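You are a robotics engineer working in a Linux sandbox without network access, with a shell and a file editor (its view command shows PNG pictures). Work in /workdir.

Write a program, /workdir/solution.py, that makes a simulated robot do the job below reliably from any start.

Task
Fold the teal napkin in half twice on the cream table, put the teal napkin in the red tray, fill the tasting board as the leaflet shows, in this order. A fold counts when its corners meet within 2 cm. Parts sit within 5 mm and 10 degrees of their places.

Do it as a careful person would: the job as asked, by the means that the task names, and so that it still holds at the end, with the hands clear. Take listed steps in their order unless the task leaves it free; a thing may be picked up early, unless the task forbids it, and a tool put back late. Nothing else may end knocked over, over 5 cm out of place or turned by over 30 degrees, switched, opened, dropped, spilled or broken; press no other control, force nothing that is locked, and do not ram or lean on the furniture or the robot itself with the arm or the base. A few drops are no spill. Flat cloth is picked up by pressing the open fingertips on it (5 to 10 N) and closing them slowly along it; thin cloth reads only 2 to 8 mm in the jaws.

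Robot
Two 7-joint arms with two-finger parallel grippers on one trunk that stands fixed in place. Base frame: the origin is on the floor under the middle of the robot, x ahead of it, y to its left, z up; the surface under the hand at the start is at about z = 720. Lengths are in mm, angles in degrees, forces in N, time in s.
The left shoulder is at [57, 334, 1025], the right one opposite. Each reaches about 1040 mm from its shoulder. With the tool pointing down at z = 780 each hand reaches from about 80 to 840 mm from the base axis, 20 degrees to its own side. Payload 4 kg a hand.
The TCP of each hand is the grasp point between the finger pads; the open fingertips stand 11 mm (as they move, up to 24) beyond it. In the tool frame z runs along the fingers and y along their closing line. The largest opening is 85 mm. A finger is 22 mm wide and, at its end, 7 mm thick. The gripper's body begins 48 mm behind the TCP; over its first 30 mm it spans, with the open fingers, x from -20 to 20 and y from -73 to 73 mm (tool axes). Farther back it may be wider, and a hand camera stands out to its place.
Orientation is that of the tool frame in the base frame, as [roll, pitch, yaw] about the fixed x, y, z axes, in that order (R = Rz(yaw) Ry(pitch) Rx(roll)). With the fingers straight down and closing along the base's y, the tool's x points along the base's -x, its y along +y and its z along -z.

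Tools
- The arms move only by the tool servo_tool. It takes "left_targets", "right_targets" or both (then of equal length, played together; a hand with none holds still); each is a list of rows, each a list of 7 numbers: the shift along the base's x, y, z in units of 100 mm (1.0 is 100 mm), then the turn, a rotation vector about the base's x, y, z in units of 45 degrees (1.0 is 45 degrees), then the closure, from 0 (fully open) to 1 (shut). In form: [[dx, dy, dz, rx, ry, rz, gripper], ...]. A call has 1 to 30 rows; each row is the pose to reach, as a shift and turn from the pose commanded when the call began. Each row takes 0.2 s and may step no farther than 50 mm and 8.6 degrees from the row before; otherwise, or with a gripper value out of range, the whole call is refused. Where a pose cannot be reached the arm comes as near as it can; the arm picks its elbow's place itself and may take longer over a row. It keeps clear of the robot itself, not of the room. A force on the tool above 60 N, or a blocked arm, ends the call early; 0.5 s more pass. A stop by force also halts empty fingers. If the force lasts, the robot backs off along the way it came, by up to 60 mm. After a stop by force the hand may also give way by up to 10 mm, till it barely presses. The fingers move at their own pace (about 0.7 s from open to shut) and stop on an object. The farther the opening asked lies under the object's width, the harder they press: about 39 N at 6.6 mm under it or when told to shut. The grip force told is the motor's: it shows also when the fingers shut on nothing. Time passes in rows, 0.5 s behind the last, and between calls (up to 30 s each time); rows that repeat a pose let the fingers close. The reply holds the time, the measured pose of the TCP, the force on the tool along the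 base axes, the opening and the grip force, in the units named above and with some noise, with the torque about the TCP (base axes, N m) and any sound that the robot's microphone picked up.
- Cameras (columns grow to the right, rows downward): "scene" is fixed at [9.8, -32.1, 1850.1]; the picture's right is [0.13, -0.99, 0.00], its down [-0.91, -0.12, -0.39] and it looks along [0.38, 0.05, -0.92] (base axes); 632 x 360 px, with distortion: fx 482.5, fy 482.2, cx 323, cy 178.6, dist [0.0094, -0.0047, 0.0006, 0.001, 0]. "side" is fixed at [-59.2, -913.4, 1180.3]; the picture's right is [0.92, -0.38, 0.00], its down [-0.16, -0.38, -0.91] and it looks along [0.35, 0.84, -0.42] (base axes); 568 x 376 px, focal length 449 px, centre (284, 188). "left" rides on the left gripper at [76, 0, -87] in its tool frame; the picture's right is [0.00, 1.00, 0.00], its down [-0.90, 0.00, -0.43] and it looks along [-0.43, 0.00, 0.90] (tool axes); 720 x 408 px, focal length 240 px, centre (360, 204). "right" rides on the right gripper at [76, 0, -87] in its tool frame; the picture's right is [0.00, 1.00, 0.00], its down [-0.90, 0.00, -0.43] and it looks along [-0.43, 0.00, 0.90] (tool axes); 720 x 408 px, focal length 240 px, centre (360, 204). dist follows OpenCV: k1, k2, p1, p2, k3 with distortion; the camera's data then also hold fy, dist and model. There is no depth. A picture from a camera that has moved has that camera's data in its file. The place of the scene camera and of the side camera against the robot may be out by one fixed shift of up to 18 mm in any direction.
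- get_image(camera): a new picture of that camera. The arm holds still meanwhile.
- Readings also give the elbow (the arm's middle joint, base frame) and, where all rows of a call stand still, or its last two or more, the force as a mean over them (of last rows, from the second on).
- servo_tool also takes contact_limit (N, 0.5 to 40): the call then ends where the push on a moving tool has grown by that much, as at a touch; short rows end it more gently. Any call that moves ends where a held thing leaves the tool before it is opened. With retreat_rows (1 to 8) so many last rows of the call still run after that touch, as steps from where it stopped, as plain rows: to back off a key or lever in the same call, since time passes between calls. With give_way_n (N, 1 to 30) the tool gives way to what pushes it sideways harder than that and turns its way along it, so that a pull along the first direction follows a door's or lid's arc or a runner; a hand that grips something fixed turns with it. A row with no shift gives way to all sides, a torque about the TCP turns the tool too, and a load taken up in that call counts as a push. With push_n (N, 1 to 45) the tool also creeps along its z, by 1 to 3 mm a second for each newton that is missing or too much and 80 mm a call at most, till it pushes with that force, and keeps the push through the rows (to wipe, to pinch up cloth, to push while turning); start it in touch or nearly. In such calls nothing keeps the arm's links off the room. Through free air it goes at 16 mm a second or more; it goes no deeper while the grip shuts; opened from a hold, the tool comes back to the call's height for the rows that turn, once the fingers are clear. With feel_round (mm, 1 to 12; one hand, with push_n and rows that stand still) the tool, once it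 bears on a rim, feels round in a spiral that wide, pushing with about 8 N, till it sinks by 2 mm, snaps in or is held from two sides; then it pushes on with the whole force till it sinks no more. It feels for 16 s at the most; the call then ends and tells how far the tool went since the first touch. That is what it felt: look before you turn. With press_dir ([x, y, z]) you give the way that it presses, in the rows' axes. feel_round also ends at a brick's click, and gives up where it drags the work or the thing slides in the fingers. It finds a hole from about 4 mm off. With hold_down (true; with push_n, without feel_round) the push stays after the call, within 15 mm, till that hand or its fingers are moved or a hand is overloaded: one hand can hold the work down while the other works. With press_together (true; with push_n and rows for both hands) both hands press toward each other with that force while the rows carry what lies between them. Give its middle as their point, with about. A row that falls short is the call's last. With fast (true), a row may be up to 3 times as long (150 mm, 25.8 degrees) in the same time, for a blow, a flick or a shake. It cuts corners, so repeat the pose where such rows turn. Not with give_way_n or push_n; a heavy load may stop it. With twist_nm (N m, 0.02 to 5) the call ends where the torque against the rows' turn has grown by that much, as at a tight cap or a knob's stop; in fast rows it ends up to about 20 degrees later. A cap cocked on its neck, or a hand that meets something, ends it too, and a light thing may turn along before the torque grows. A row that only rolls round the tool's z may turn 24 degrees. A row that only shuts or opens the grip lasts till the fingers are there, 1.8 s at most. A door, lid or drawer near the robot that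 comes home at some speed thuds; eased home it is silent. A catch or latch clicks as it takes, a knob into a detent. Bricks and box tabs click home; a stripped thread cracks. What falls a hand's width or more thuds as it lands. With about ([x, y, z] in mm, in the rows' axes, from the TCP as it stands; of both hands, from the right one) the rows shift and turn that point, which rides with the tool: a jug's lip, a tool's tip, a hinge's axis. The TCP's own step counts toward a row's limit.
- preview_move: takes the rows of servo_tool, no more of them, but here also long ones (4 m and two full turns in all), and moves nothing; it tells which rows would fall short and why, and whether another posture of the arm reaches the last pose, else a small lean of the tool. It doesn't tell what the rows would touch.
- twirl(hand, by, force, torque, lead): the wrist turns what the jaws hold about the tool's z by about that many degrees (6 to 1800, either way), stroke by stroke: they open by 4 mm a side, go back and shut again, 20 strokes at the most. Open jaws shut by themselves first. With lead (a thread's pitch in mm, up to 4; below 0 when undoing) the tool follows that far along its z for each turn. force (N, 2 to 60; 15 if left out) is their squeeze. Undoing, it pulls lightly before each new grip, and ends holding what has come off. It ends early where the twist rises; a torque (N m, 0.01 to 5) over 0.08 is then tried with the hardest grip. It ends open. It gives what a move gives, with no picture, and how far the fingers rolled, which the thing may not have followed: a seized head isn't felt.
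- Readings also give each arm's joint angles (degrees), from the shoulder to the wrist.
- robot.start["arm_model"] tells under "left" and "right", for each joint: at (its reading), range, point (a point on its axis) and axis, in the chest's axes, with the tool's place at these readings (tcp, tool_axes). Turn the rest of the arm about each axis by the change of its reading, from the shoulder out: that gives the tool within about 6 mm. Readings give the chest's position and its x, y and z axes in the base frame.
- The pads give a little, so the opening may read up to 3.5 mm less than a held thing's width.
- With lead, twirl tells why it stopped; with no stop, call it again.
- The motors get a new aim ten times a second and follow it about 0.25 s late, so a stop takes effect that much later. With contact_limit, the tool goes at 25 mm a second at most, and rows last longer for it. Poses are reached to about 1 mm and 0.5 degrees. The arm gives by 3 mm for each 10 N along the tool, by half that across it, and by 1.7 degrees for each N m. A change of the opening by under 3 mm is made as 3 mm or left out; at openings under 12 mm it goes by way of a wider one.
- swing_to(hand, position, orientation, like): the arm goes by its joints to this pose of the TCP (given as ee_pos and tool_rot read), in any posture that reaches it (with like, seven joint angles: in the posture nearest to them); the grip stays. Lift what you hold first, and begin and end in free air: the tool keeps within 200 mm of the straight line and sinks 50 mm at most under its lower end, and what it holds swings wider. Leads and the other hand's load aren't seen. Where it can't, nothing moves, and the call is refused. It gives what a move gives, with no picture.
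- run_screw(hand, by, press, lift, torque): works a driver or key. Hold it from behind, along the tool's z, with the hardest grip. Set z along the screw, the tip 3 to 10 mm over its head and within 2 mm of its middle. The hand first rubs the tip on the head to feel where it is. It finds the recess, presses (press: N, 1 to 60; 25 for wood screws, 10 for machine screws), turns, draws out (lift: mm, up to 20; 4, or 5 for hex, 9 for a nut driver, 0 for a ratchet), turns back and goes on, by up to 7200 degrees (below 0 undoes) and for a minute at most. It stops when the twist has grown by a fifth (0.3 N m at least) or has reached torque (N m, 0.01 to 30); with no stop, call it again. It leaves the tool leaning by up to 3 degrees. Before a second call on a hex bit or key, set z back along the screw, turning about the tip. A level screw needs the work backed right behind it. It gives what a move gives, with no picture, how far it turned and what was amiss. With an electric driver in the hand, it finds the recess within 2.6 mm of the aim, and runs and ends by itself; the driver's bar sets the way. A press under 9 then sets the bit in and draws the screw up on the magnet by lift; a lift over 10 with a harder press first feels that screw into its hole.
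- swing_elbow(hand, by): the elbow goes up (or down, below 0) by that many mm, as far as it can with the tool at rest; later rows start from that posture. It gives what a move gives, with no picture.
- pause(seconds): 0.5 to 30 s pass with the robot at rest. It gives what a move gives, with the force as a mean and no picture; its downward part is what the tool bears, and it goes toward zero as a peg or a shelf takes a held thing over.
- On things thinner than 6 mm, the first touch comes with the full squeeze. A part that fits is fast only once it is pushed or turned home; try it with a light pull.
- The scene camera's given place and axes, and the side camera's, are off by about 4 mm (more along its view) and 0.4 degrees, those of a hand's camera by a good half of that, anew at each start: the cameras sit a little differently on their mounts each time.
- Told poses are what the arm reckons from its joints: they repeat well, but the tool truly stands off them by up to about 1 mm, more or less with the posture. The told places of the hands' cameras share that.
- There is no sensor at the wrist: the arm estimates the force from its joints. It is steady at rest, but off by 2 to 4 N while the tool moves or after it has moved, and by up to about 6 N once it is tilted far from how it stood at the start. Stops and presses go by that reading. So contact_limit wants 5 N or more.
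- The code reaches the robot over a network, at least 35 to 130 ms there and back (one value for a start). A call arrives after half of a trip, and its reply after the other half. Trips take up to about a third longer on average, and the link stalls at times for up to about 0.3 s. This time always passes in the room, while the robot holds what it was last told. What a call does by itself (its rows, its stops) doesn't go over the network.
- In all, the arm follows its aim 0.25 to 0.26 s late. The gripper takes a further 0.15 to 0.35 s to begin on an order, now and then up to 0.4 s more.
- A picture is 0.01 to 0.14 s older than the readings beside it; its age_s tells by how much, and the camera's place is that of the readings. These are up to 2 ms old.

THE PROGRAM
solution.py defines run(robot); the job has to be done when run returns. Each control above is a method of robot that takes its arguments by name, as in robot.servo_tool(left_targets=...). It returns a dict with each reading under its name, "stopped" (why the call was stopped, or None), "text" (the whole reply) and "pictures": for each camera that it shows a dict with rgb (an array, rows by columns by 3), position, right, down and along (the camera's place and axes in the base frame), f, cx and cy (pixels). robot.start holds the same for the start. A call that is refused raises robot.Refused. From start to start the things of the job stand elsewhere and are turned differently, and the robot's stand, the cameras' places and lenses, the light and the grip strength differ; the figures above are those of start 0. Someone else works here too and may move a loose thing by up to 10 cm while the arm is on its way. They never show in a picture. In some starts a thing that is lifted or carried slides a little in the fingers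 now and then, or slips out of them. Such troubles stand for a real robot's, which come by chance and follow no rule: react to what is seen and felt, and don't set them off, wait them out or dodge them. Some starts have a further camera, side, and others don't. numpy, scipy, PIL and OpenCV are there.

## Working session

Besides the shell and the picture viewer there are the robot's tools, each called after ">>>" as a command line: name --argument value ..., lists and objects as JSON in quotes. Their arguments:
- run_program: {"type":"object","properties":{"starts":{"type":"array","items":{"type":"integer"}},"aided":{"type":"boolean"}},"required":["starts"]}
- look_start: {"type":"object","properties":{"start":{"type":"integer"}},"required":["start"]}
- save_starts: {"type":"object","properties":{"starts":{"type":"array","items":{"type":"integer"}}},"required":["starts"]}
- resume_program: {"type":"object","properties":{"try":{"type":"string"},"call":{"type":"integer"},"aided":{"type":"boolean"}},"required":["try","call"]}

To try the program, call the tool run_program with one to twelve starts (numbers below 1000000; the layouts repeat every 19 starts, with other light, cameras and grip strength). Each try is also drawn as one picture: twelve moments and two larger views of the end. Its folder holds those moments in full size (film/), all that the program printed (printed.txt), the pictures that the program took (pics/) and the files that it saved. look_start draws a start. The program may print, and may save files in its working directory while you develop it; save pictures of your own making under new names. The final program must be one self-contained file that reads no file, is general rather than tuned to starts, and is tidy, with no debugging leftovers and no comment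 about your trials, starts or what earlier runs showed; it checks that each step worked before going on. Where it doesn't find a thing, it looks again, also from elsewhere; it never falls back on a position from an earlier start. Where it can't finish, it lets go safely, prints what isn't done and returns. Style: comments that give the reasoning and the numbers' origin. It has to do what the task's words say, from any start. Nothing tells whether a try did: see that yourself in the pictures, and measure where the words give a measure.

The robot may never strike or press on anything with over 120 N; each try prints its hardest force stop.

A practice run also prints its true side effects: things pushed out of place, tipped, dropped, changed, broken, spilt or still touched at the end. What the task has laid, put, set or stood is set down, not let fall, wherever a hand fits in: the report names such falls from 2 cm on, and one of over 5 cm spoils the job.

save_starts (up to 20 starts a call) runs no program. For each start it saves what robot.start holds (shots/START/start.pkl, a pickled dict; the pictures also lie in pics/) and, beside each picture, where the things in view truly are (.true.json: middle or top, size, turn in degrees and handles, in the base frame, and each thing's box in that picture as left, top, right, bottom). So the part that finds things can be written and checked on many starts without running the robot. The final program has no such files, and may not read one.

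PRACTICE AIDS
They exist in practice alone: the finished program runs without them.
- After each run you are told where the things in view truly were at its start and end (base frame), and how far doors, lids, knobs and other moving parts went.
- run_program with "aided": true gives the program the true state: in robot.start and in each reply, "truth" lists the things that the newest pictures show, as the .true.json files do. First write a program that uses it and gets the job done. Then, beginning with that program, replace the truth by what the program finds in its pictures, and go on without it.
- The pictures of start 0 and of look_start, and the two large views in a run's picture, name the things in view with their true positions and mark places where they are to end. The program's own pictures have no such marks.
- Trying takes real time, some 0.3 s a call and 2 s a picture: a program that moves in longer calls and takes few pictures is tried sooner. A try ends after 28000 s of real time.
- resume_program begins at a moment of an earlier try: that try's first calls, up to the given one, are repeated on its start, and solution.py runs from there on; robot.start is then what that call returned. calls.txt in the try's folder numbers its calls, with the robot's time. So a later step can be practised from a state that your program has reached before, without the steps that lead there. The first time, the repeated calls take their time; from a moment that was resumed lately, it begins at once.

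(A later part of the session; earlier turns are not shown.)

>>> run_program --starts '[38,39,40,41,42,43,44,46,47,50,52,55]' --aided true

```text
start 38: the program ran to its end; ended at 497 s after 199 calls; force stops 0; side effects: none; picture: runs/045_start38/film.png
truly, at the start (base frame, mm): teal napkin middle [493.0, -136.0, 740.0], its own corners [[496.0, -26.0, 721.0], [550.0, -143.0, 739.0], [552.0, -195.0, 721.0], [437.0, -163.0, 721.0]], 21% lying open; cream table top [505.0, -100.0, 720.0], turned -90.0 degrees; red tray top [384.0, -403.0, 724.0], turned -84.0 degrees; vanilla taster middle [428.0, 224.0, 750.0], turned 161.0 degrees; wafer roll middle [557.0, 356.0, 762.0], turned -95.0 degrees; gelato spoon middle [547.0, 237.0, 771.0], turned -95.0 degrees; strawberry taster middle [460.0, 82.0, 750.0], turned -44.0 degrees; wafer roll middle [554.0, 317.0, 762.0], turned -95.0 degrees; gelato spoon middle [543.0, 197.0, 771.0], turned -95.0 degrees; chocolate taster middle [466.0, 393.0, 750.0], turned 99.0 degrees; wafer roll middle [550.0, 277.0, 762.0], turned -95.0 degrees; gelato spoon middle [540.0, 157.0, 771.0], turned -95.0 degrees; table number middle [536.0, 117.0, 771.0], turned -95.0 degrees; tasting leaflet middle [699.0, 310.0, 853.0], turned -90.0 degrees; garnish rack middle [547.0, 237.0, 734.0], turned -95.0 degrees; tasting board middle [330.0, 225.0, 730.0], turned -90.0 degrees
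truly, at the end (base frame, mm): teal napkin middle [481.0, -152.0, 734.0], its own corners [[451.0, -10.0, 729.0], [513.0, -247.0, 721.0], [424.0, -289.0, 723.0], [439.0, -19.0, 724.0]], 25% lying open; cream table top [505.0, -100.0, 720.0], turned -90.0 degrees; red tray top [384.0, -486.0, 724.0], turned -84.0 degrees; vanilla taster middle [428.0, 224.0, 750.0], turned 161.0 degrees; wafer roll middle [557.0, 356.0, 762.0], turned -95.0 degrees; gelato spoon middle [547.0, 237.0, 771.0], turned -95.0 degrees; strawberry taster middle [460.0, 82.0, 750.0], turned -44.0 degrees; wafer roll middle [554.0, 317.0, 762.0], turned -95.0 degrees; gelato spoon middle [543.0, 197.0, 771.0], turned -95.0 degrees; chocolate taster middle [466.0, 393.0, 750.0], turned 99.0 degrees; wafer roll middle [550.0, 277.0, 762.0], turned -95.0 degrees; gelato spoon middle [540.0, 157.0, 771.0], turned -95.0 degrees; table number middle [536.0, 117.0, 771.0], turned -95.0 degrees; red tray middle [384.0, -486.0, 730.0], turned -84.0 degrees; tasting board middle [330.0, 225.0, 730.0], turned -90.0 degrees; garnish rack middle [547.0, 237.0, 734.0], turned -95.0 degrees

start 39: the program ran to its end; ended at 485 s after 215 calls; force stops 0; side effects: none; picture: runs/045_start39/film.png
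truly, at the start (base frame, mm): teal napkin middle [507.0, -193.0, 739.0], its own corners [[541.0, -91.0, 721.0], [561.0, -200.0, 721.0], [555.0, -271.0, 724.0], [454.0, -186.0, 720.0]], 20% lying open; cream table top [655.0, -150.0, 720.0], turned -90.0 degrees; red tray top [736.0, -494.0, 724.0], turned -129.0 degrees; vanilla taster middle [578.0, 171.0, 750.0], turned 170.0 degrees; wafer roll middle [680.0, 295.0, 762.0], turned -90.0 degrees; gelato spoon middle [680.0, 175.0, 771.0], turned -90.0 degrees; strawberry taster middle [688.0, -39.0, 750.0], turned -178.0 degrees; wafer roll middle [680.0, 255.0, 762.0], turned -90.0 degrees; gelato spoon middle [680.0, 135.0, 771.0], turned -90.0 degrees; chocolate taster middle [565.0, -16.0, 750.0], turned -111.0 degrees; wafer roll middle [680.0, 215.0, 762.0], turned -90.0 degrees; gelato spoon middle [680.0, 95.0, 771.0], turned -90.0 degrees; table number middle [680.0, 55.0, 771.0], turned -90.0 degrees; tasting board middle [480.0, 175.0, 730.0], turned -90.0 degrees; garnish rack middle [680.0, 175.0, 734.0], turned -90.0 degrees; tasting leaflet middle [849.0, 207.0, 853.0], turned -89.0 degrees
truly, at the end (base frame, mm): teal napkin middle [746.0, -497.0, 728.0], its own corners [[639.0, -483.0, 726.0], [646.0, -504.0, 725.0], [647.0, -485.0, 741.0], [647.0, -483.0, 727.0]], 25% lying open; cream table top [655.0, -150.0, 720.0], turned -90.0 degrees; red tray top [736.0, -494.0, 724.0], turned -129.0 degrees; vanilla taster middle [578.0, 171.0, 750.0], turned 170.0 degrees; wafer roll middle [680.0, 295.0, 762.0], turned -90.0 degrees; strawberry taster middle [641.0, 375.0, 750.0], turned -144.0 degrees; wafer roll middle [680.0, 255.0, 762.0], turned -90.0 degrees; gelato spoon middle [680.0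, 135.0, 771.0], turned -90.0 degrees; chocolate taster middle [591.0, 295.0, 750.0], turned -82.0 degrees; wafer roll middle [680.0, 215.0, 762.0], turned -90.0 degrees; gelato spoon middle [680.0, 95.0, 771.0], turned -90.0 degrees; table number middle [680.0, 55.0, 771.0], turned -90.0 degrees; tasting board middle [480.0, 175.0, 730.0], turned -90.0 degrees
The job is done.

start 40: the program ran to its end; ended at 473 s after 206 calls; force stops 0; side effects: none; picture: runs/045_start40/film.png
truly, at the start (base frame, mm): teal napkin middle [542.0, -59.0, 744.0], its own corners [[565.0, 52.0, 721.0], [595.0, -68.0, 721.0], [599.0, -140.0, 721.0], [452.0, -46.0, 721.0]], 22% lying open; cream table top [655.0, -50.0, 720.0], turned -90.0 degrees; red tray top [677.0, -361.0, 724.0], turned -80.0 degrees; vanilla taster middle [579.0, 274.0, 750.0], turned -81.0 degrees; wafer roll middle [697.0, 405.0, 762.0], turned -91.0 degrees; gelato spoon middle [695.0, 285.0, 771.0], turned -91.0 degrees; strawberry taster middle [594.0, 84.0, 750.0], turned -123.0 degrees; wafer roll middle [697.0, 365.0, 762.0], turned -91.0 degrees; gelato spoon middle [694.0, 245.0, 771.0], turned -91.0 degrees; chocolate taster middle [579.0, 384.0, 750.0], turned -68.0 degrees; wafer roll middle [696.0, 325.0, 762.0], turned -91.0 degrees; gelato spoon middle [693.0, 205.0, 771.0], turned -91.0 degrees; table number middle [693.0, 165.0, 771.0], turned -91.0 degrees; tasting board middle [480.0, 275.0, 730.0], turned -90.0 degrees; garnish rack middle [695.0, 285.0, 734.0], turned -91.0 degrees; tasting leaflet middle [843.0, 370.0, 853.0], turned -91.0 degrees
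truly, at the end (base frame, mm): teal napkin middle [474.0, -248.0, 727.0], its own corners [[540.0, -54.0, 726.0], [466.0, -247.0, 721.0], [463.0, -472.0, 729.0], [429.0, -234.0, 721.0]], 45% lying open; cream table top [655.0, -50.0, 720.0], turned -90.0 degrees; red tray top [681.0, -359.0, 724.0], turned -79.0 degrees; vanilla taster middle [579.0, 274.0, 750.0], turned -81.0 degrees; wafer roll middle [697.0, 405.0, 762.0], turned -91.0 degrees; gelato spoon middle [695.0, 285.0, 771.0], turned -91.0 degrees; strawberry taster middle [621.0, 462.0, 750.0], turned -125.0 degrees; wafer roll middle [697.0, 365.0, 762.0], turned -91.0 degrees; gelato spoon middle [694.0, 245.0, 771.0], turned -91.0 degrees; chocolate taster middle [579.0, 384.0, 750.0], turned -68.0 degrees; wafer roll middle [696.0, 325.0, 762.0], turned -91.0 degrees; gelato spoon middle [693.0, 205.0, 771.0], turned -91.0 degrees; table number middle [693.0, 165.0, 771.0], turned -91.0 degrees; tasting board middle [480.0, 275.0, 730.0], turned -90.0 degrees
Not done: folding the napkin: the napkin would not lie flat

start 41: the program ran to its end; ended at 497 s after 227 calls; force stops 0; side effects: none; picture: runs/045_start41/film.png
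truly, at the start (base frame, mm): teal napkin middle [469.0, -175.0, 739.0], its own corners [[497.0, -67.0, 723.0], [520.0, -173.0, 721.0], [522.0, -272.0, 721.0], [367.0, -143.0, 721.0]], 25% lying open; cream table top [505.0, -100.0, 720.0], turned -90.0 degrees; red tray top [440.0, -414.0, 724.0], turned -104.0 degrees; vanilla taster middle [439.0, 100.0, 750.0], turned -82.0 degrees; wafer roll middle [549.0, 326.0, 762.0], turned -88.0 degrees; gelato spoon middle [553.0, 206.0, 771.0], turned -88.0 degrees; strawberry taster middle [582.0, -15.0, 750.0], turned -145.0 degrees; wafer roll middle [550.0, 286.0, 762.0], turned -88.0 degrees; gelato spoon middle [554.0, 166.0, 771.0], turned -88.0 degrees; chocolate taster middle [406.0, 409.0, 750.0], turned -86.0 degrees; wafer roll middle [552.0, 246.0, 762.0], turned -88.0 degrees; gelato spoon middle [556.0, 126.0, 771.0], turned -88.0 degrees; table number middle [557.0, 86.0, 771.0], turned -88.0 degrees; tasting leaflet middle [699.0, 294.0, 853.0], turned -91.0 degrees; garnish rack middle [553.0, 206.0, 734.0], turned -88.0 degrees; tasting board middle [330.0, 225.0, 730.0], turned -90.0 degrees
truly, at the end (base frame, mm): teal napkin middle [463.0, -146.0, 723.0], its own corners [[388.0, 9.0, 721.0], [389.0, -276.0, 721.0], [386.0, -276.0, 721.0], [391.0, 8.0, 723.0]], 50% lying open; cream table top [505.0, -100.0, 720.0], turned -90.0 degrees; red tray top [440.0, -412.0, 724.0], turned -105.0 degrees; vanilla taster middle [439.0, 100.0, 750.0], turned -82.0 degrees; wafer roll middle [549.0, 326.0, 762.0], turned -88.0 degrees; gelato spoon middle [553.0, 206.0, 771.0], turned -88.0 degrees; strawberry taster middle [459.0, 184.0, 750.0], turned 179.0 degrees; wafer roll middle [550.0,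 286.0, 762.0], turned -88.0 degrees; gelato spoon middle [554.0, 166.0, 771.0], turned -88.0 degrees; chocolate taster middle [406.0, 409.0, 750.0], turned -86.0 degrees; wafer roll middle [552.0, 246.0, 762.0], turned -88.0 degrees; gelato spoon middle [556.0, 126.0, 771.0], turned -88.0 degrees; table number middle [557.0, 86.0, 771.0], turned -88.0 degrees; tasting board middle [330.0, 225.0, 730.0], turned -90.0 degrees; red tray middle [440.0, -412.0, 730.0], turned -105.0 degrees; garnish rack middle [553.0, 206.0, 734.0], turned -88.0 degrees
Not done: folding the napkin: the arm fell short of its aim

start 42: the program ran to its end; ended at 463 s after 187 calls; force stops 0; side effects: none; picture: runs/045_start42/film.png
truly, at the start (base frame, mm): teal napkin middle [445.0, -61.0, 741.0], its own corners [[471.0, 35.0, 724.0], [496.0, -65.0, 721.0], [480.0, -162.0, 721.0], [361.0, -45.0, 721.0]], 24% lying open; cream table top [555.0, 0.0, 720.0], turned -90.0 degrees; red tray top [434.0, -349.0, 724.0], turned -116.0 degrees; vanilla taster middle [483.0, 348.0, 750.0], turned -89.0 degrees; wafer roll middle [597.0, 360.0, 762.0], turned -88.0 degrees; gelato spoon middle [601.0, 240.0, 771.0], turned -88.0 degrees; strawberry taster middle [472.0, 147.0, 750.0], turned 139.0 degrees; wafer roll middle [598.0, 320.0, 762.0], turned -88.0 degrees; gelato spoon middle [602.0, 200.0, 771.0], turned -88.0 degrees; chocolate taster middle [569.0, 456.0, 750.0], turned -1.0 degrees; wafer roll middle [600.0, 280.0, 762.0], turned -88.0 degrees; gelato spoon middle [604.0, 160.0, 771.0], turned -88.0 degrees; table number middle [605.0, 120.0, 771.0], turned -88.0 degrees; tasting board middle [380.0, 325.0, 730.0], turned -90.0 degrees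; garnish rack middle [601.0, 240.0, 734.0], turned -88.0 degrees; tasting leaflet middle [749.0, 410.0, 853.0], turned -90.0 degrees
truly, at the end (base frame, mm): teal napkin middle [461.0, -131.0, 723.0], its own corners [[622.0, 12.0, 729.0], [550.0, -277.0, 721.0], [316.0, -292.0, 721.0], [310.0, 23.0, 721.0]], 88% lying open; cream table top [555.0, 0.0, 720.0], turned -90.0 degrees; red tray top [435.0, -460.0, 724.0], turned -116.0 degrees; vanilla taster middle [483.0, 348.0, 750.0], turned -89.0 degrees; wafer roll middle [597.0, 360.0, 762.0], turned -88.0 degrees; gelato spoon middle [601.0, 240.0, 771.0], turned -88.0 degrees; strawberry taster middle [472.0, 147.0, 750.0], turned 139.0 degrees; wafer roll middle [598.0, 320.0, 762.0], turned -88.0 degrees; gelato spoon middle [602.0, 200.0, 771.0], turned -88.0 degrees; chocolate taster middle [569.0, 456.0, 750.0], turned -1.0 degrees; wafer roll middle [600.0, 280.0, 762.0], turned -88.0 degrees; gelato spoon middle [604.0, 160.0, 771.0], turned -88.0 degrees; table number middle [605.0, 120.0, 771.0], turned -88.0 degrees; tasting board middle [380.0, 325.0, 730.0], turned -90.0 degrees; red tray middle [435.0, -460.0, 730.0], turned -116.0 degrees; garnish rack middle [601.0, 240.0, 734.0], turned -88.0 degrees

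start 43: the program ran to its end; ended at 307 s after 146 calls; force stops 0; side effects: none; picture: runs/045_start43/film.png
truly, at the start (base frame, mm): teal napkin middle [542.0, -125.0, 739.0], its own corners [[556.0, -10.0, 721.0], [589.0, -93.0, 721.0], [606.0, -191.0, 728.0], [436.0, -125.0, 723.0]], 23% lying open; cream table top [555.0, -50.0, 720.0], turned -90.0 degrees; red tray top [421.0, -356.0, 724.0], turned -77.0 degrees; vanilla taster middle [495.0, 397.0, 750.0], turned 45.0 degrees; wafer roll middle [604.0, 402.0, 762.0], turned -94.0 degrees; gelato spoon middle [595.0, 282.0, 771.0], turned -94.0 degrees; strawberry taster middle [423.0, 85.0, 750.0], turned -46.0 degrees; wafer roll middle [601.0, 362.0, 762.0], turned -94.0 degrees; gelato spoon middle [593.0, 242.0, 771.0], turned -94.0 degrees; chocolate taster middle [507.0, 251.0, 750.0], turned -51.0 degrees; wafer roll middle [598.0, 322.0, 762.0], turned -94.0 degrees; gelato spoon middle [590.0, 202.0, 771.0], turned -94.0 degrees; table number middle [587.0, 162.0, 771.0], turned -94.0 degrees; tasting leaflet middle [749.0, 360.0, 853.0], turned -90.0 degrees; garnish rack middle [595.0, 282.0, 734.0], turned -94.0 degrees; tasting board middle [380.0, 275.0, 730.0], turned -90.0 degrees
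truly, at the end (base frame, mm): teal napkin middle [461.0, -66.0, 721.0], its own corners [[392.0, -221.0, 728.0], [391.0, 90.0, 728.0], [386.0, 91.0, 722.0], [390.0, -224.0, 721.0]], 52% lying open; cream table top [555.0, -50.0, 720.0], turned -90.0 degrees; red tray top [420.0, -406.0, 724.0], turned -76.0 degrees; vanilla taster middle [495.0, 397.0, 750.0], turned 45.0 degrees; wafer roll middle [604.0, 402.0, 762.0], turned -94.0 degrees; gelato spoon middle [595.0, 282.0, 771.0], turned -94.0 degrees; strawberry taster middle [420.0, 463.0, 750.0], turned -42.0 degrees; wafer roll middle [601.0, 362.0, 762.0], turned -94.0 degrees; gelato spoon middle [593.0, 242.0, 771.0], turned -94.0 degrees; chocolate taster middle [507.0, 251.0, 750.0], turned -51.0 degrees; wafer roll middle [598.0, 322.0, 762.0], turned -94.0 degrees; gelato spoon middle [590.0, 202.0, 771.0], turned -94.0 degrees; table number middle [587.0, 162.0, 771.0], turned -94.0 degrees; garnish rack middle [595.0, 282.0, 734.0], turned -94.0 degrees; tasting board middle [380.0, 275.0, 730.0], turned -90.0 degrees; red tray middle [420.0, -406.0, 730.0], turned -76.0 degrees
Not done: folding the napkin: the arm fell short of its aim; putting the tray back: the arm fell short of its aim; clearing the left hand: the arm fell short of its aim; clearing the right hand: the arm fell short of its aim

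start 44: the program ran to its end; ended at 296 s after 138 calls; force stops 0; side effects: none; picture: runs/045_start44/film.png
truly, at the start (base frame, mm): teal napkin middle [512.0, -33.0, 739.0], its own corners [[510.0, 83.0, 721.0], [570.0, -5.0, 721.0], [580.0, -88.0, 737.0], [467.0, -85.0, 721.0]], 23% lying open; cream table top [555.0, 0.0, 720.0], turned -90.0 degrees; red tray top [622.0, -353.0, 724.0], turned -94.0 degrees; vanilla taster middle [476.0, 358.0, 750.0], turned 22.0 degrees; wafer roll middle [582.0, 487.0, 762.0], turned -84.0 degrees; gelato spoon middle [595.0, 368.0, 771.0], turned -84.0 degrees; strawberry taster middle [643.0, 97.0, 750.0], turned -72.0 degrees; wafer roll middle [586.0, 447.0, 762.0], turned -84.0 degrees; gelato spoon middle [599.0, 328.0, 771.0], turned -84.0 degrees; chocolate taster middle [529.0, 142.0, 750.0], turned -161.0 degrees; wafer roll middle [590.0, 408.0, 762.0], turned -84.0 degrees; gelato spoon middle [603.0, 288.0, 771.0], turned -84.0 degrees; table number middle [608.0, 248.0, 771.0], turned -84.0 degrees; garnish rack middle [595.0, 368.0, 734.0], turned -84.0 degrees; tasting leaflet middle [748.0, 409.0, 853.0], turned -90.0 degrees; tasting board middle [380.0, 325.0, 730.0], turned -90.0 degrees
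truly, at the end (base frame, mm): teal napkin middle [463.0, -17.0, 721.0], its own corners [[393.0, -170.0, 728.0], [391.0, 139.0, 725.0], [389.0, 141.0, 722.0], [388.0, -171.0, 721.0]], 50% lying open; cream table top [555.0, 0.0, 720.0], turned -90.0 degrees; red tray top [622.0, -353.0, 724.0], turned -94.0 degrees; vanilla taster middle [476.0, 358.0, 750.0], turned 22.0 degrees; wafer roll middle [582.0, 487.0, 762.0], turned -84.0 degrees; gelato spoon middle [595.0, 368.0, 771.0], turned -84.0 degrees; strawberry taster middle [491.0, 444.0, 750.0], turned -75.0 degrees; wafer roll middle [586.0, 447.0, 762.0], turned -84.0 degrees; gelato spoon middle [599.0, 328.0, 771.0], turned -84.0 degrees; chocolate taster middle [511.0, 264.0, 750.0], turned 165.0 degrees; wafer roll middle [590.0, 408.0, 762.0], turned -84.0 degrees; gelato spoon middle [603.0, 288.0, 771.0], turned -84.0 degrees; table number middle [608.0, 248.0, 771.0], turned -84.0 degrees; garnish rack middle [595.0, 368.0, 734.0], turned -84.0 degrees; red tray middle [622.0, -353.0, 730.0], turned -94.0 degrees; tasting board middle [380.0, 325.0, 730.0], turned -90.0 degrees
Not done: folding the napkin: the arm fell short of its aim; clearing the left hand: the arm fell short of its aim; clearing the right hand: the arm fell short of its aim

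start 46: the program ran to its end; ended at 488 s after 204 calls; force stops 0; side effects: none; picture: runs/045_start46/film.png
truly, at the start (base frame, mm): teal napkin middle [394.0, -148.0, 742.0], its own corners [[457.0, -63.0, 721.0], [450.0, -171.0, 724.0], [417.0, -238.0, 721.0], [328.0, -117.0, 721.0]], 23% lying open; cream table top [505.0, -100.0, 720.0], turned -90.0 degrees; red tray top [481.0, -381.0, 724.0], turned -81.0 degrees; vanilla taster middle [403.0, 419.0, 750.0], turned -80.0 degrees; wafer roll middle [536.0, 368.0, 762.0], turned -92.0 degrees; gelato spoon middle [533.0, 248.0, 771.0], turned -92.0 degrees; strawberry taster middle [500.0, 51.0, 750.0], turned -150.0 degrees; wafer roll middle [535.0, 328.0, 762.0], turned -92.0 degrees; gelato spoon middle [531.0, 208.0, 771.0], turned -92.0 degrees; chocolate taster middle [425.0, 99.0, 750.0], turned 90.0 degrees; wafer roll middle [534.0, 288.0, 762.0], turned -92.0 degrees; gelato spoon middle [530.0, 168.0, 771.0], turned -92.0 degrees; table number middle [529.0, 128.0, 771.0], turned -92.0 degrees; garnish rack middle [533.0, 248.0, 734.0], turned -92.0 degrees; tasting leaflet middle [683.0, 290.0, 853.0], turned -89.0 degrees; tasting board middle [330.0, 225.0, 730.0], turned -90.0 degrees
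truly, at the end (base frame, mm): teal napkin middle [456.0, -414.0, 737.0], its own corners [[435.0, -432.0, 739.0], [542.0, -264.0, 721.0], [400.0, -286.0, 731.0], [420.0, -518.0, 724.0]], 33% lying open; cream table top [505.0, -100.0, 720.0], turned -90.0 degrees; red tray top [482.0, -519.0, 724.0], turned -80.0 degrees; vanilla taster middle [403.0, 419.0, 750.0], turned -80.0 degrees; wafer roll middle [536.0, 368.0, 762.0], turned -92.0 degrees; gelato spoon middle [533.0, 248.0, 771.0], turned -92.0 degrees; strawberry taster middle [500.0, 51.0, 750.0], turned -150.0 degrees; wafer roll middle [535.0, 328.0, 762.0], turned -92.0 degrees; gelato spoon middle [531.0, 208.0, 771.0], turned -92.0 degrees; chocolate taster middle [425.0, 99.0, 750.0], turned 90.0 degrees; wafer roll middle [534.0, 288.0, 762.0], turned -92.0 degrees; gelato spoon middle [530.0, 168.0, 771.0], turned -92.0 degrees; table number middle [529.0, 128.0, 771.0], turned -92.0 degrees; tasting board middle [330.0, 225.0, 730.0], turned -90.0 degrees; red tray middle [482.0, -519.0, 730.0], turned -80.0 degrees; garnish rack middle [533.0, 248.0, 734.0], turned -92.0 degrees

start 47: the program ran to its end; ended at 410 s after 186 calls; force stops 0; side effects: none; picture: runs/045_start47/film.png
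truly, at the start (base frame, mm): teal napkin middle [564.0, -63.0, 738.0], its own corners [[582.0, 50.0, 721.0], [622.0, -64.0, 721.0], [626.0, -127.0, 726.0], [488.0, -85.0, 721.0]], 24% lying open; cream table top [655.0, 0.0, 720.0], turned -90.0 degrees; red tray top [573.0, -335.0, 724.0], turned -121.0 degrees; vanilla taster middle [674.0, 479.0, 750.0], turned 94.0 degrees; wafer roll middle [686.0, 402.0, 762.0], turned -85.0 degrees; gelato spoon middle [696.0, 282.0, 771.0], turned -85.0 degrees; strawberry taster middle [552.0, 82.0, 750.0], turned -87.0 degrees; wafer roll middle [689.0, 362.0, 762.0], turned -85.0 degrees; gelato spoon middle [699.0, 243.0, 771.0], turned -85.0 degrees; chocolate taster middle [575.0, 420.0, 750.0], turned -98.0 degrees; wafer roll middle [693.0, 322.0, 762.0], turned -85.0 degrees; gelato spoon middle [702.0, 203.0, 771.0], turned -85.0 degrees; table number middle [706.0, 163.0, 771.0], turned -85.0 degrees; tasting board middle [480.0, 325.0, 730.0], turned -90.0 degrees; red tray middle [573.0, -335.0, 730.0], turned -121.0 degrees; garnish rack middle [696.0, 282.0, 734.0], turned -85.0 degrees
truly, at the end (base frame, mm): teal napkin middle [487.0, -72.0, 723.0], its own corners [[426.0, -152.0, 721.0], [415.0, -143.0, 725.0], [400.0, -136.0, 728.0], [404.0, -135.0, 726.0]], 27% lying open; cream table top [655.0, 0.0, 720.0], turned -90.0 degrees; red tray top [578.0, -336.0, 724.0], turned -121.0 degrees; vanilla taster middle [674.0, 479.0, 750.0], turned 94.0 degrees; wafer roll middle [686.0, 402.0, 762.0], turned -85.0 degrees; gelato spoon middle [696.0, 282.0, 771.0], turned -85.0 degrees; strawberry taster middle [590.0, 224.0, 750.0], turned -91.0 degrees; wafer roll middle [689.0, 362.0, 762.0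], turned -85.0 degrees; gelato spoon middle [699.0, 243.0, 771.0], turned -85.0 degrees; chocolate taster middle [575.0, 420.0, 750.0], turned -98.0 degrees; wafer roll middle [693.0, 322.0, 762.0], turned -85.0 degrees; gelato spoon middle [702.0, 203.0, 771.0], turned -85.0 degrees; table number middle [706.0, 163.0, 771.0], turned -85.0 degrees; tasting board middle [480.0, 325.0, 730.0], turned -90.0 degrees; red tray middle [578.0, -336.0, 730.0], turned -121.0 degrees
Not done: folding the napkin: the arm fell short of its aim

start 50: the program ran to its end; ended at 472 s after 188 calls; force stops 0; side effects: none; picture: runs/045_start50/film.png
truly, at the start (base frame, mm): teal napkin middle [441.0, 6.0, 739.0], its own corners [[462.0, 109.0, 721.0], [499.0, -1.0, 721.0], [499.0, -73.0, 721.0], [361.0, -4.0, 721.0]], 22% lying open; cream table top [505.0, 0.0, 720.0], turned -90.0 degrees; red tray top [534.0, -298.0, 724.0], turned -87.0 degrees; vanilla taster middle [425.0, 345.0, 750.0], turned -78.0 degrees; wafer roll middle [535.0, 415.0, 762.0], turned -85.0 degrees; gelato spoon middle [544.0, 296.0, 771.0], turned -85.0 degrees; strawberry taster middle [442.0, 240.0, 750.0], turned 10.0 degrees; wafer roll middle [538.0, 376.0, 762.0], turned -85.0 degrees; gelato spoon middle [547.0, 256.0, 771.0], turned -85.0 degrees; chocolate taster middle [433.0, 520.0, 750.0], turned -49.0 degrees; wafer roll middle [541.0, 336.0, 762.0], turned -85.0 degrees; gelato spoon middle [550.0, 216.0, 771.0], turned -85.0 degrees; table number middle [554.0, 176.0, 771.0], turned -85.0 degrees; tasting leaflet middle [695.0, 423.0, 853.0], turned -90.0 degrees; garnish rack middle [544.0, 296.0, 734.0], turned -85.0 degrees; tasting board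 middle [330.0, 325.0, 730.0], turned -90.0 degrees
truly, at the end (base frame, mm): teal napkin middle [446.0, -262.0, 736.0], its own corners [[366.0, -82.0, 724.0], [421.0, -202.0, 724.0], [446.0, -386.0, 726.0], [423.0, -264.0, 721.0]], 32% lying open; cream table top [505.0, 0.0, 720.0], turned -90.0 degrees; red tray top [536.0, -378.0, 724.0], turned -87.0 degrees; vanilla taster middle [425.0, 345.0, 750.0], turned -78.0 degrees; wafer roll middle [535.0, 415.0, 762.0], turned -85.0 degrees; gelato spoon middle [544.0, 296.0, 771.0], turned -85.0 degrees; strawberry taster middle [442.0, 240.0, 750.0], turned 10.0 degrees; wafer roll middle [538.0, 376.0, 762.0], turned -85.0 degrees; gelato spoon middle [547.0, 256.0, 771.0], turned -85.0 degrees; chocolate taster middle [433.0, 520.0, 750.0], turned -49.0 degrees; wafer roll middle [541.0, 336.0, 762.0], turned -85.0 degrees; gelato spoon middle [550.0, 216.0, 771.0], turned -85.0 degrees; table number middle [554.0, 176.0, 771.0], turned -85.0 degrees; tasting board middle [330.0, 325.0, 730.0], turned -90.0 degrees; garnish rack middle [544.0, 296.0, 734.0], turned -85.0 degrees; red tray middle [536.0, -378.0, 730.0], turned -87.0 degrees

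start 52: the program ran to its end; ended at 299 s after 142 calls; force stops 0; side effects: none; picture: runs/045_start52/film.png
truly, at the start (base frame, mm): teal napkin middle [423.0, -102.0, 739.0], its own corners [[463.0, -1.0, 722.0], [467.0, -107.0, 721.0], [434.0, -214.0, 721.0], [340.0, -65.0, 721.0]], 23% lying open; cream table top [505.0, -100.0, 720.0], turned -90.0 degrees; red tray top [466.0, -476.0, 724.0], turned -106.0 degrees; vanilla taster middle [471.0, 372.0, 750.0], turned -89.0 degrees; wafer roll middle [551.0, 352.0, 762.0], turned -92.0 degrees; gelato spoon middle [547.0, 232.0, 771.0], turned -92.0 degrees; strawberry taster middle [467.0, 101.0, 750.0], turned -32.0 degrees; wafer roll middle [550.0, 312.0, 762.0], turned -92.0 degrees; gelato spoon middle [546.0, 192.0, 771.0], turned -92.0 degrees; chocolate taster middle [441.0, 265.0, 750.0], turned 2.0 degrees; wafer roll middle [548.0, 272.0, 762.0], turned -92.0 degrees; gelato spoon middle [545.0, 152.0, 771.0], turned -92.0 degrees; table number middle [544.0, 112.0, 771.0], turned -92.0 degrees; tasting leaflet middle [694.0, 302.0, 853.0], turned -90.0 degrees; garnish rack middle [547.0, 232.0, 734.0], turned -92.0 degrees; tasting board middle [330.0, 225.0, 730.0], turned -90.0 degrees
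truly, at the end (base frame, mm): teal napkin middle [481.0, -142.0, 725.0], its own corners [[511.0, -301.0, 721.0], [390.0, -298.0, 721.0], [387.0, 14.0, 724.0], [445.0, 6.0, 721.0]], 50% lying open; cream table top [505.0, -100.0, 720.0], turned -90.0 degrees; red tray top [466.0, -476.0, 724.0], turned -106.0 degrees; vanilla taster middle [471.0, 372.0, 750.0], turned -89.0 degrees; wafer roll middle [551.0, 352.0, 762.0], turned -92.0 degrees; gelato spoon middle [547.0, 232.0, 771.0], turned -92.0 degrees; strawberry taster middle [467.0, 101.0, 750.0], turned -32.0 degrees; wafer roll middle [550.0, 312.0, 762.0], turned -92.0 degrees; gelato spoon middle [546.0, 192.0, 771.0], turned -92.0 degrees; chocolate taster middle [441.0, 265.0, 750.0], turned 2.0 degrees; wafer roll middle [548.0, 272.0, 762.0], turned -92.0 degrees; gelato spoon middle [545.0, 152.0, 771.0], turned -92.0 degrees; table number middle [544.0, 112.0, 771.0], turned -92.0 degrees; garnish rack middle [547.0, 232.0, 734.0], turned -92.0 degrees; red tray middle [466.0, -476.0, 730.0], turned -106.0 degrees; tasting leaflet middle [694.0, 302.0, 853.0], turned -90.0 degrees
Not done: folding the napkin: the arm fell short of its aim; clearing the left hand: the arm fell short of its aim

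start 55: the program ran to its end; ended at 524 s after 236 calls; force stops 0; side effects: none; picture: runs/045_start55/film.png
truly, at the start (base frame, mm): teal napkin middle [605.0, -165.0, 740.0], its own corners [[636.0, -47.0, 721.0], [671.0, -148.0, 721.0], [661.0, -232.0, 721.0], [495.0, -160.0, 722.0]], 23% lying open; cream table top [655.0, -150.0, 720.0], turned -90.0 degrees; red tray top [627.0, -420.0, 724.0], turned -102.0 degrees; vanilla taster middle [593.0, 199.0, 750.0], turned -117.0 degrees; wafer roll middle [690.0, 302.0, 762.0], turned -86.0 degrees; gelato spoon middle [698.0, 182.0, 771.0], turned -86.0 degrees; strawberry taster middle [601.0, 10.0, 750.0], turned 69.0 degrees; wafer roll middle [693.0, 262.0, 762.0], turned -86.0 degrees; gelato spoon middle [701.0, 142.0, 771.0], turned -86.0 degrees; chocolate taster middle [604.0, 341.0, 750.0], turned -65.0 degrees; wafer roll middle [695.0, 222.0, 762.0], turned -86.0 degrees; gelato spoon middle [704.0, 102.0, 771.0], turned -86.0 degrees; table number middle [707.0, 62.0, 771.0], turned -86.0 degrees; tasting board middle [480.0, 175.0, 730.0], turned -90.0 degrees; garnish rack middle [698.0, 182.0, 734.0], turned -86.0 degrees; tasting leaflet middle [849.0, 259.0, 853.0], turned -91.0 degrees
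truly, at the end (base frame, mm): teal napkin middle [630.0, -428.0, 729.0], its own corners [[578.0, -341.0, 725.0], [577.0, -344.0, 731.0], [579.0, -343.0, 728.0], [578.0, -341.0, 727.0]], 24% lying open; cream table top [655.0, -150.0, 720.0], turned -90.0 degrees; red tray top [632.0, -420.0, 724.0], turned -102.0 degrees; vanilla taster middle [593.0, 199.0, 750.0], turned -117.0 degrees; wafer roll middle [690.0, 302.0, 762.0], turned -86.0 degrees; gelato spoon middle [698.0, 182.0, 771.0], turned -86.0 degrees; strawberry taster middle [610.0, 114.0, 750.0], turned 28.0 degrees; wafer roll middle [693.0, 262.0, 762.0], turned -86.0 degrees; gelato spoon middle [701.0, 142.0, 771.0], turned -86.0 degrees; chocolate taster middle [604.0, 341.0, 750.0], turned -65.0 degrees; wafer roll middle [695.0, 222.0, 762.0], turned -86.0 degrees; gelato spoon middle [704.0, 102.0, 771.0], turned -86.0 degrees; table number middle [707.0, 62.0, 771.0], turned -86.0 degrees; tasting board middle [480.0, 175.0, 730.0], turned -90.0 degrees; red tray middle [632.0, -420.0, 730.0], turned -102.0 degrees
The job is done.
```

```bash
cd /workdir && ls runs | tail -15 && wc -l src/*.py && cat build.sh lg.sh
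```

```text
044_start1928
044_start1929
044_start1930
045_start38
045_start39
045_start40
045_start41
045_start42
045_start43
045_start44
045_start46
045_start47
045_start50
045_start52
045_start55
  352 src/a_motion.py
  193 src/b_room.py
  195 src/c_find.py
  111 src/d_outline.py
  219 src/e_cloth.py
  376 src/f_napkin.py
   51 src/f_tray.py
  302 src/g_parts.py
   43 src/h_run.py
 1842 total
#!/bin/bash
cd /workdir; cat src/*.py > solution.py; for f in "$@"; do cat exp/$f.py >> solution.py; done; python3 -m py_compile solution.py; date
#!/bin/bash
grep -v '^TRUTH' runs/$1_start$2/log.txt | grep -E "${3:-.}" | sed -E 's/\.0\b//g; s/, /,/g; s/ +/ /g; s/([0-9]\.[0-9])[0-9]+/\1/g; s/ [0-9]{2}:[0-9]{2} / /; s/\. / /g; s/\.\]/]/g' | cut -c1-${W:-170}
```

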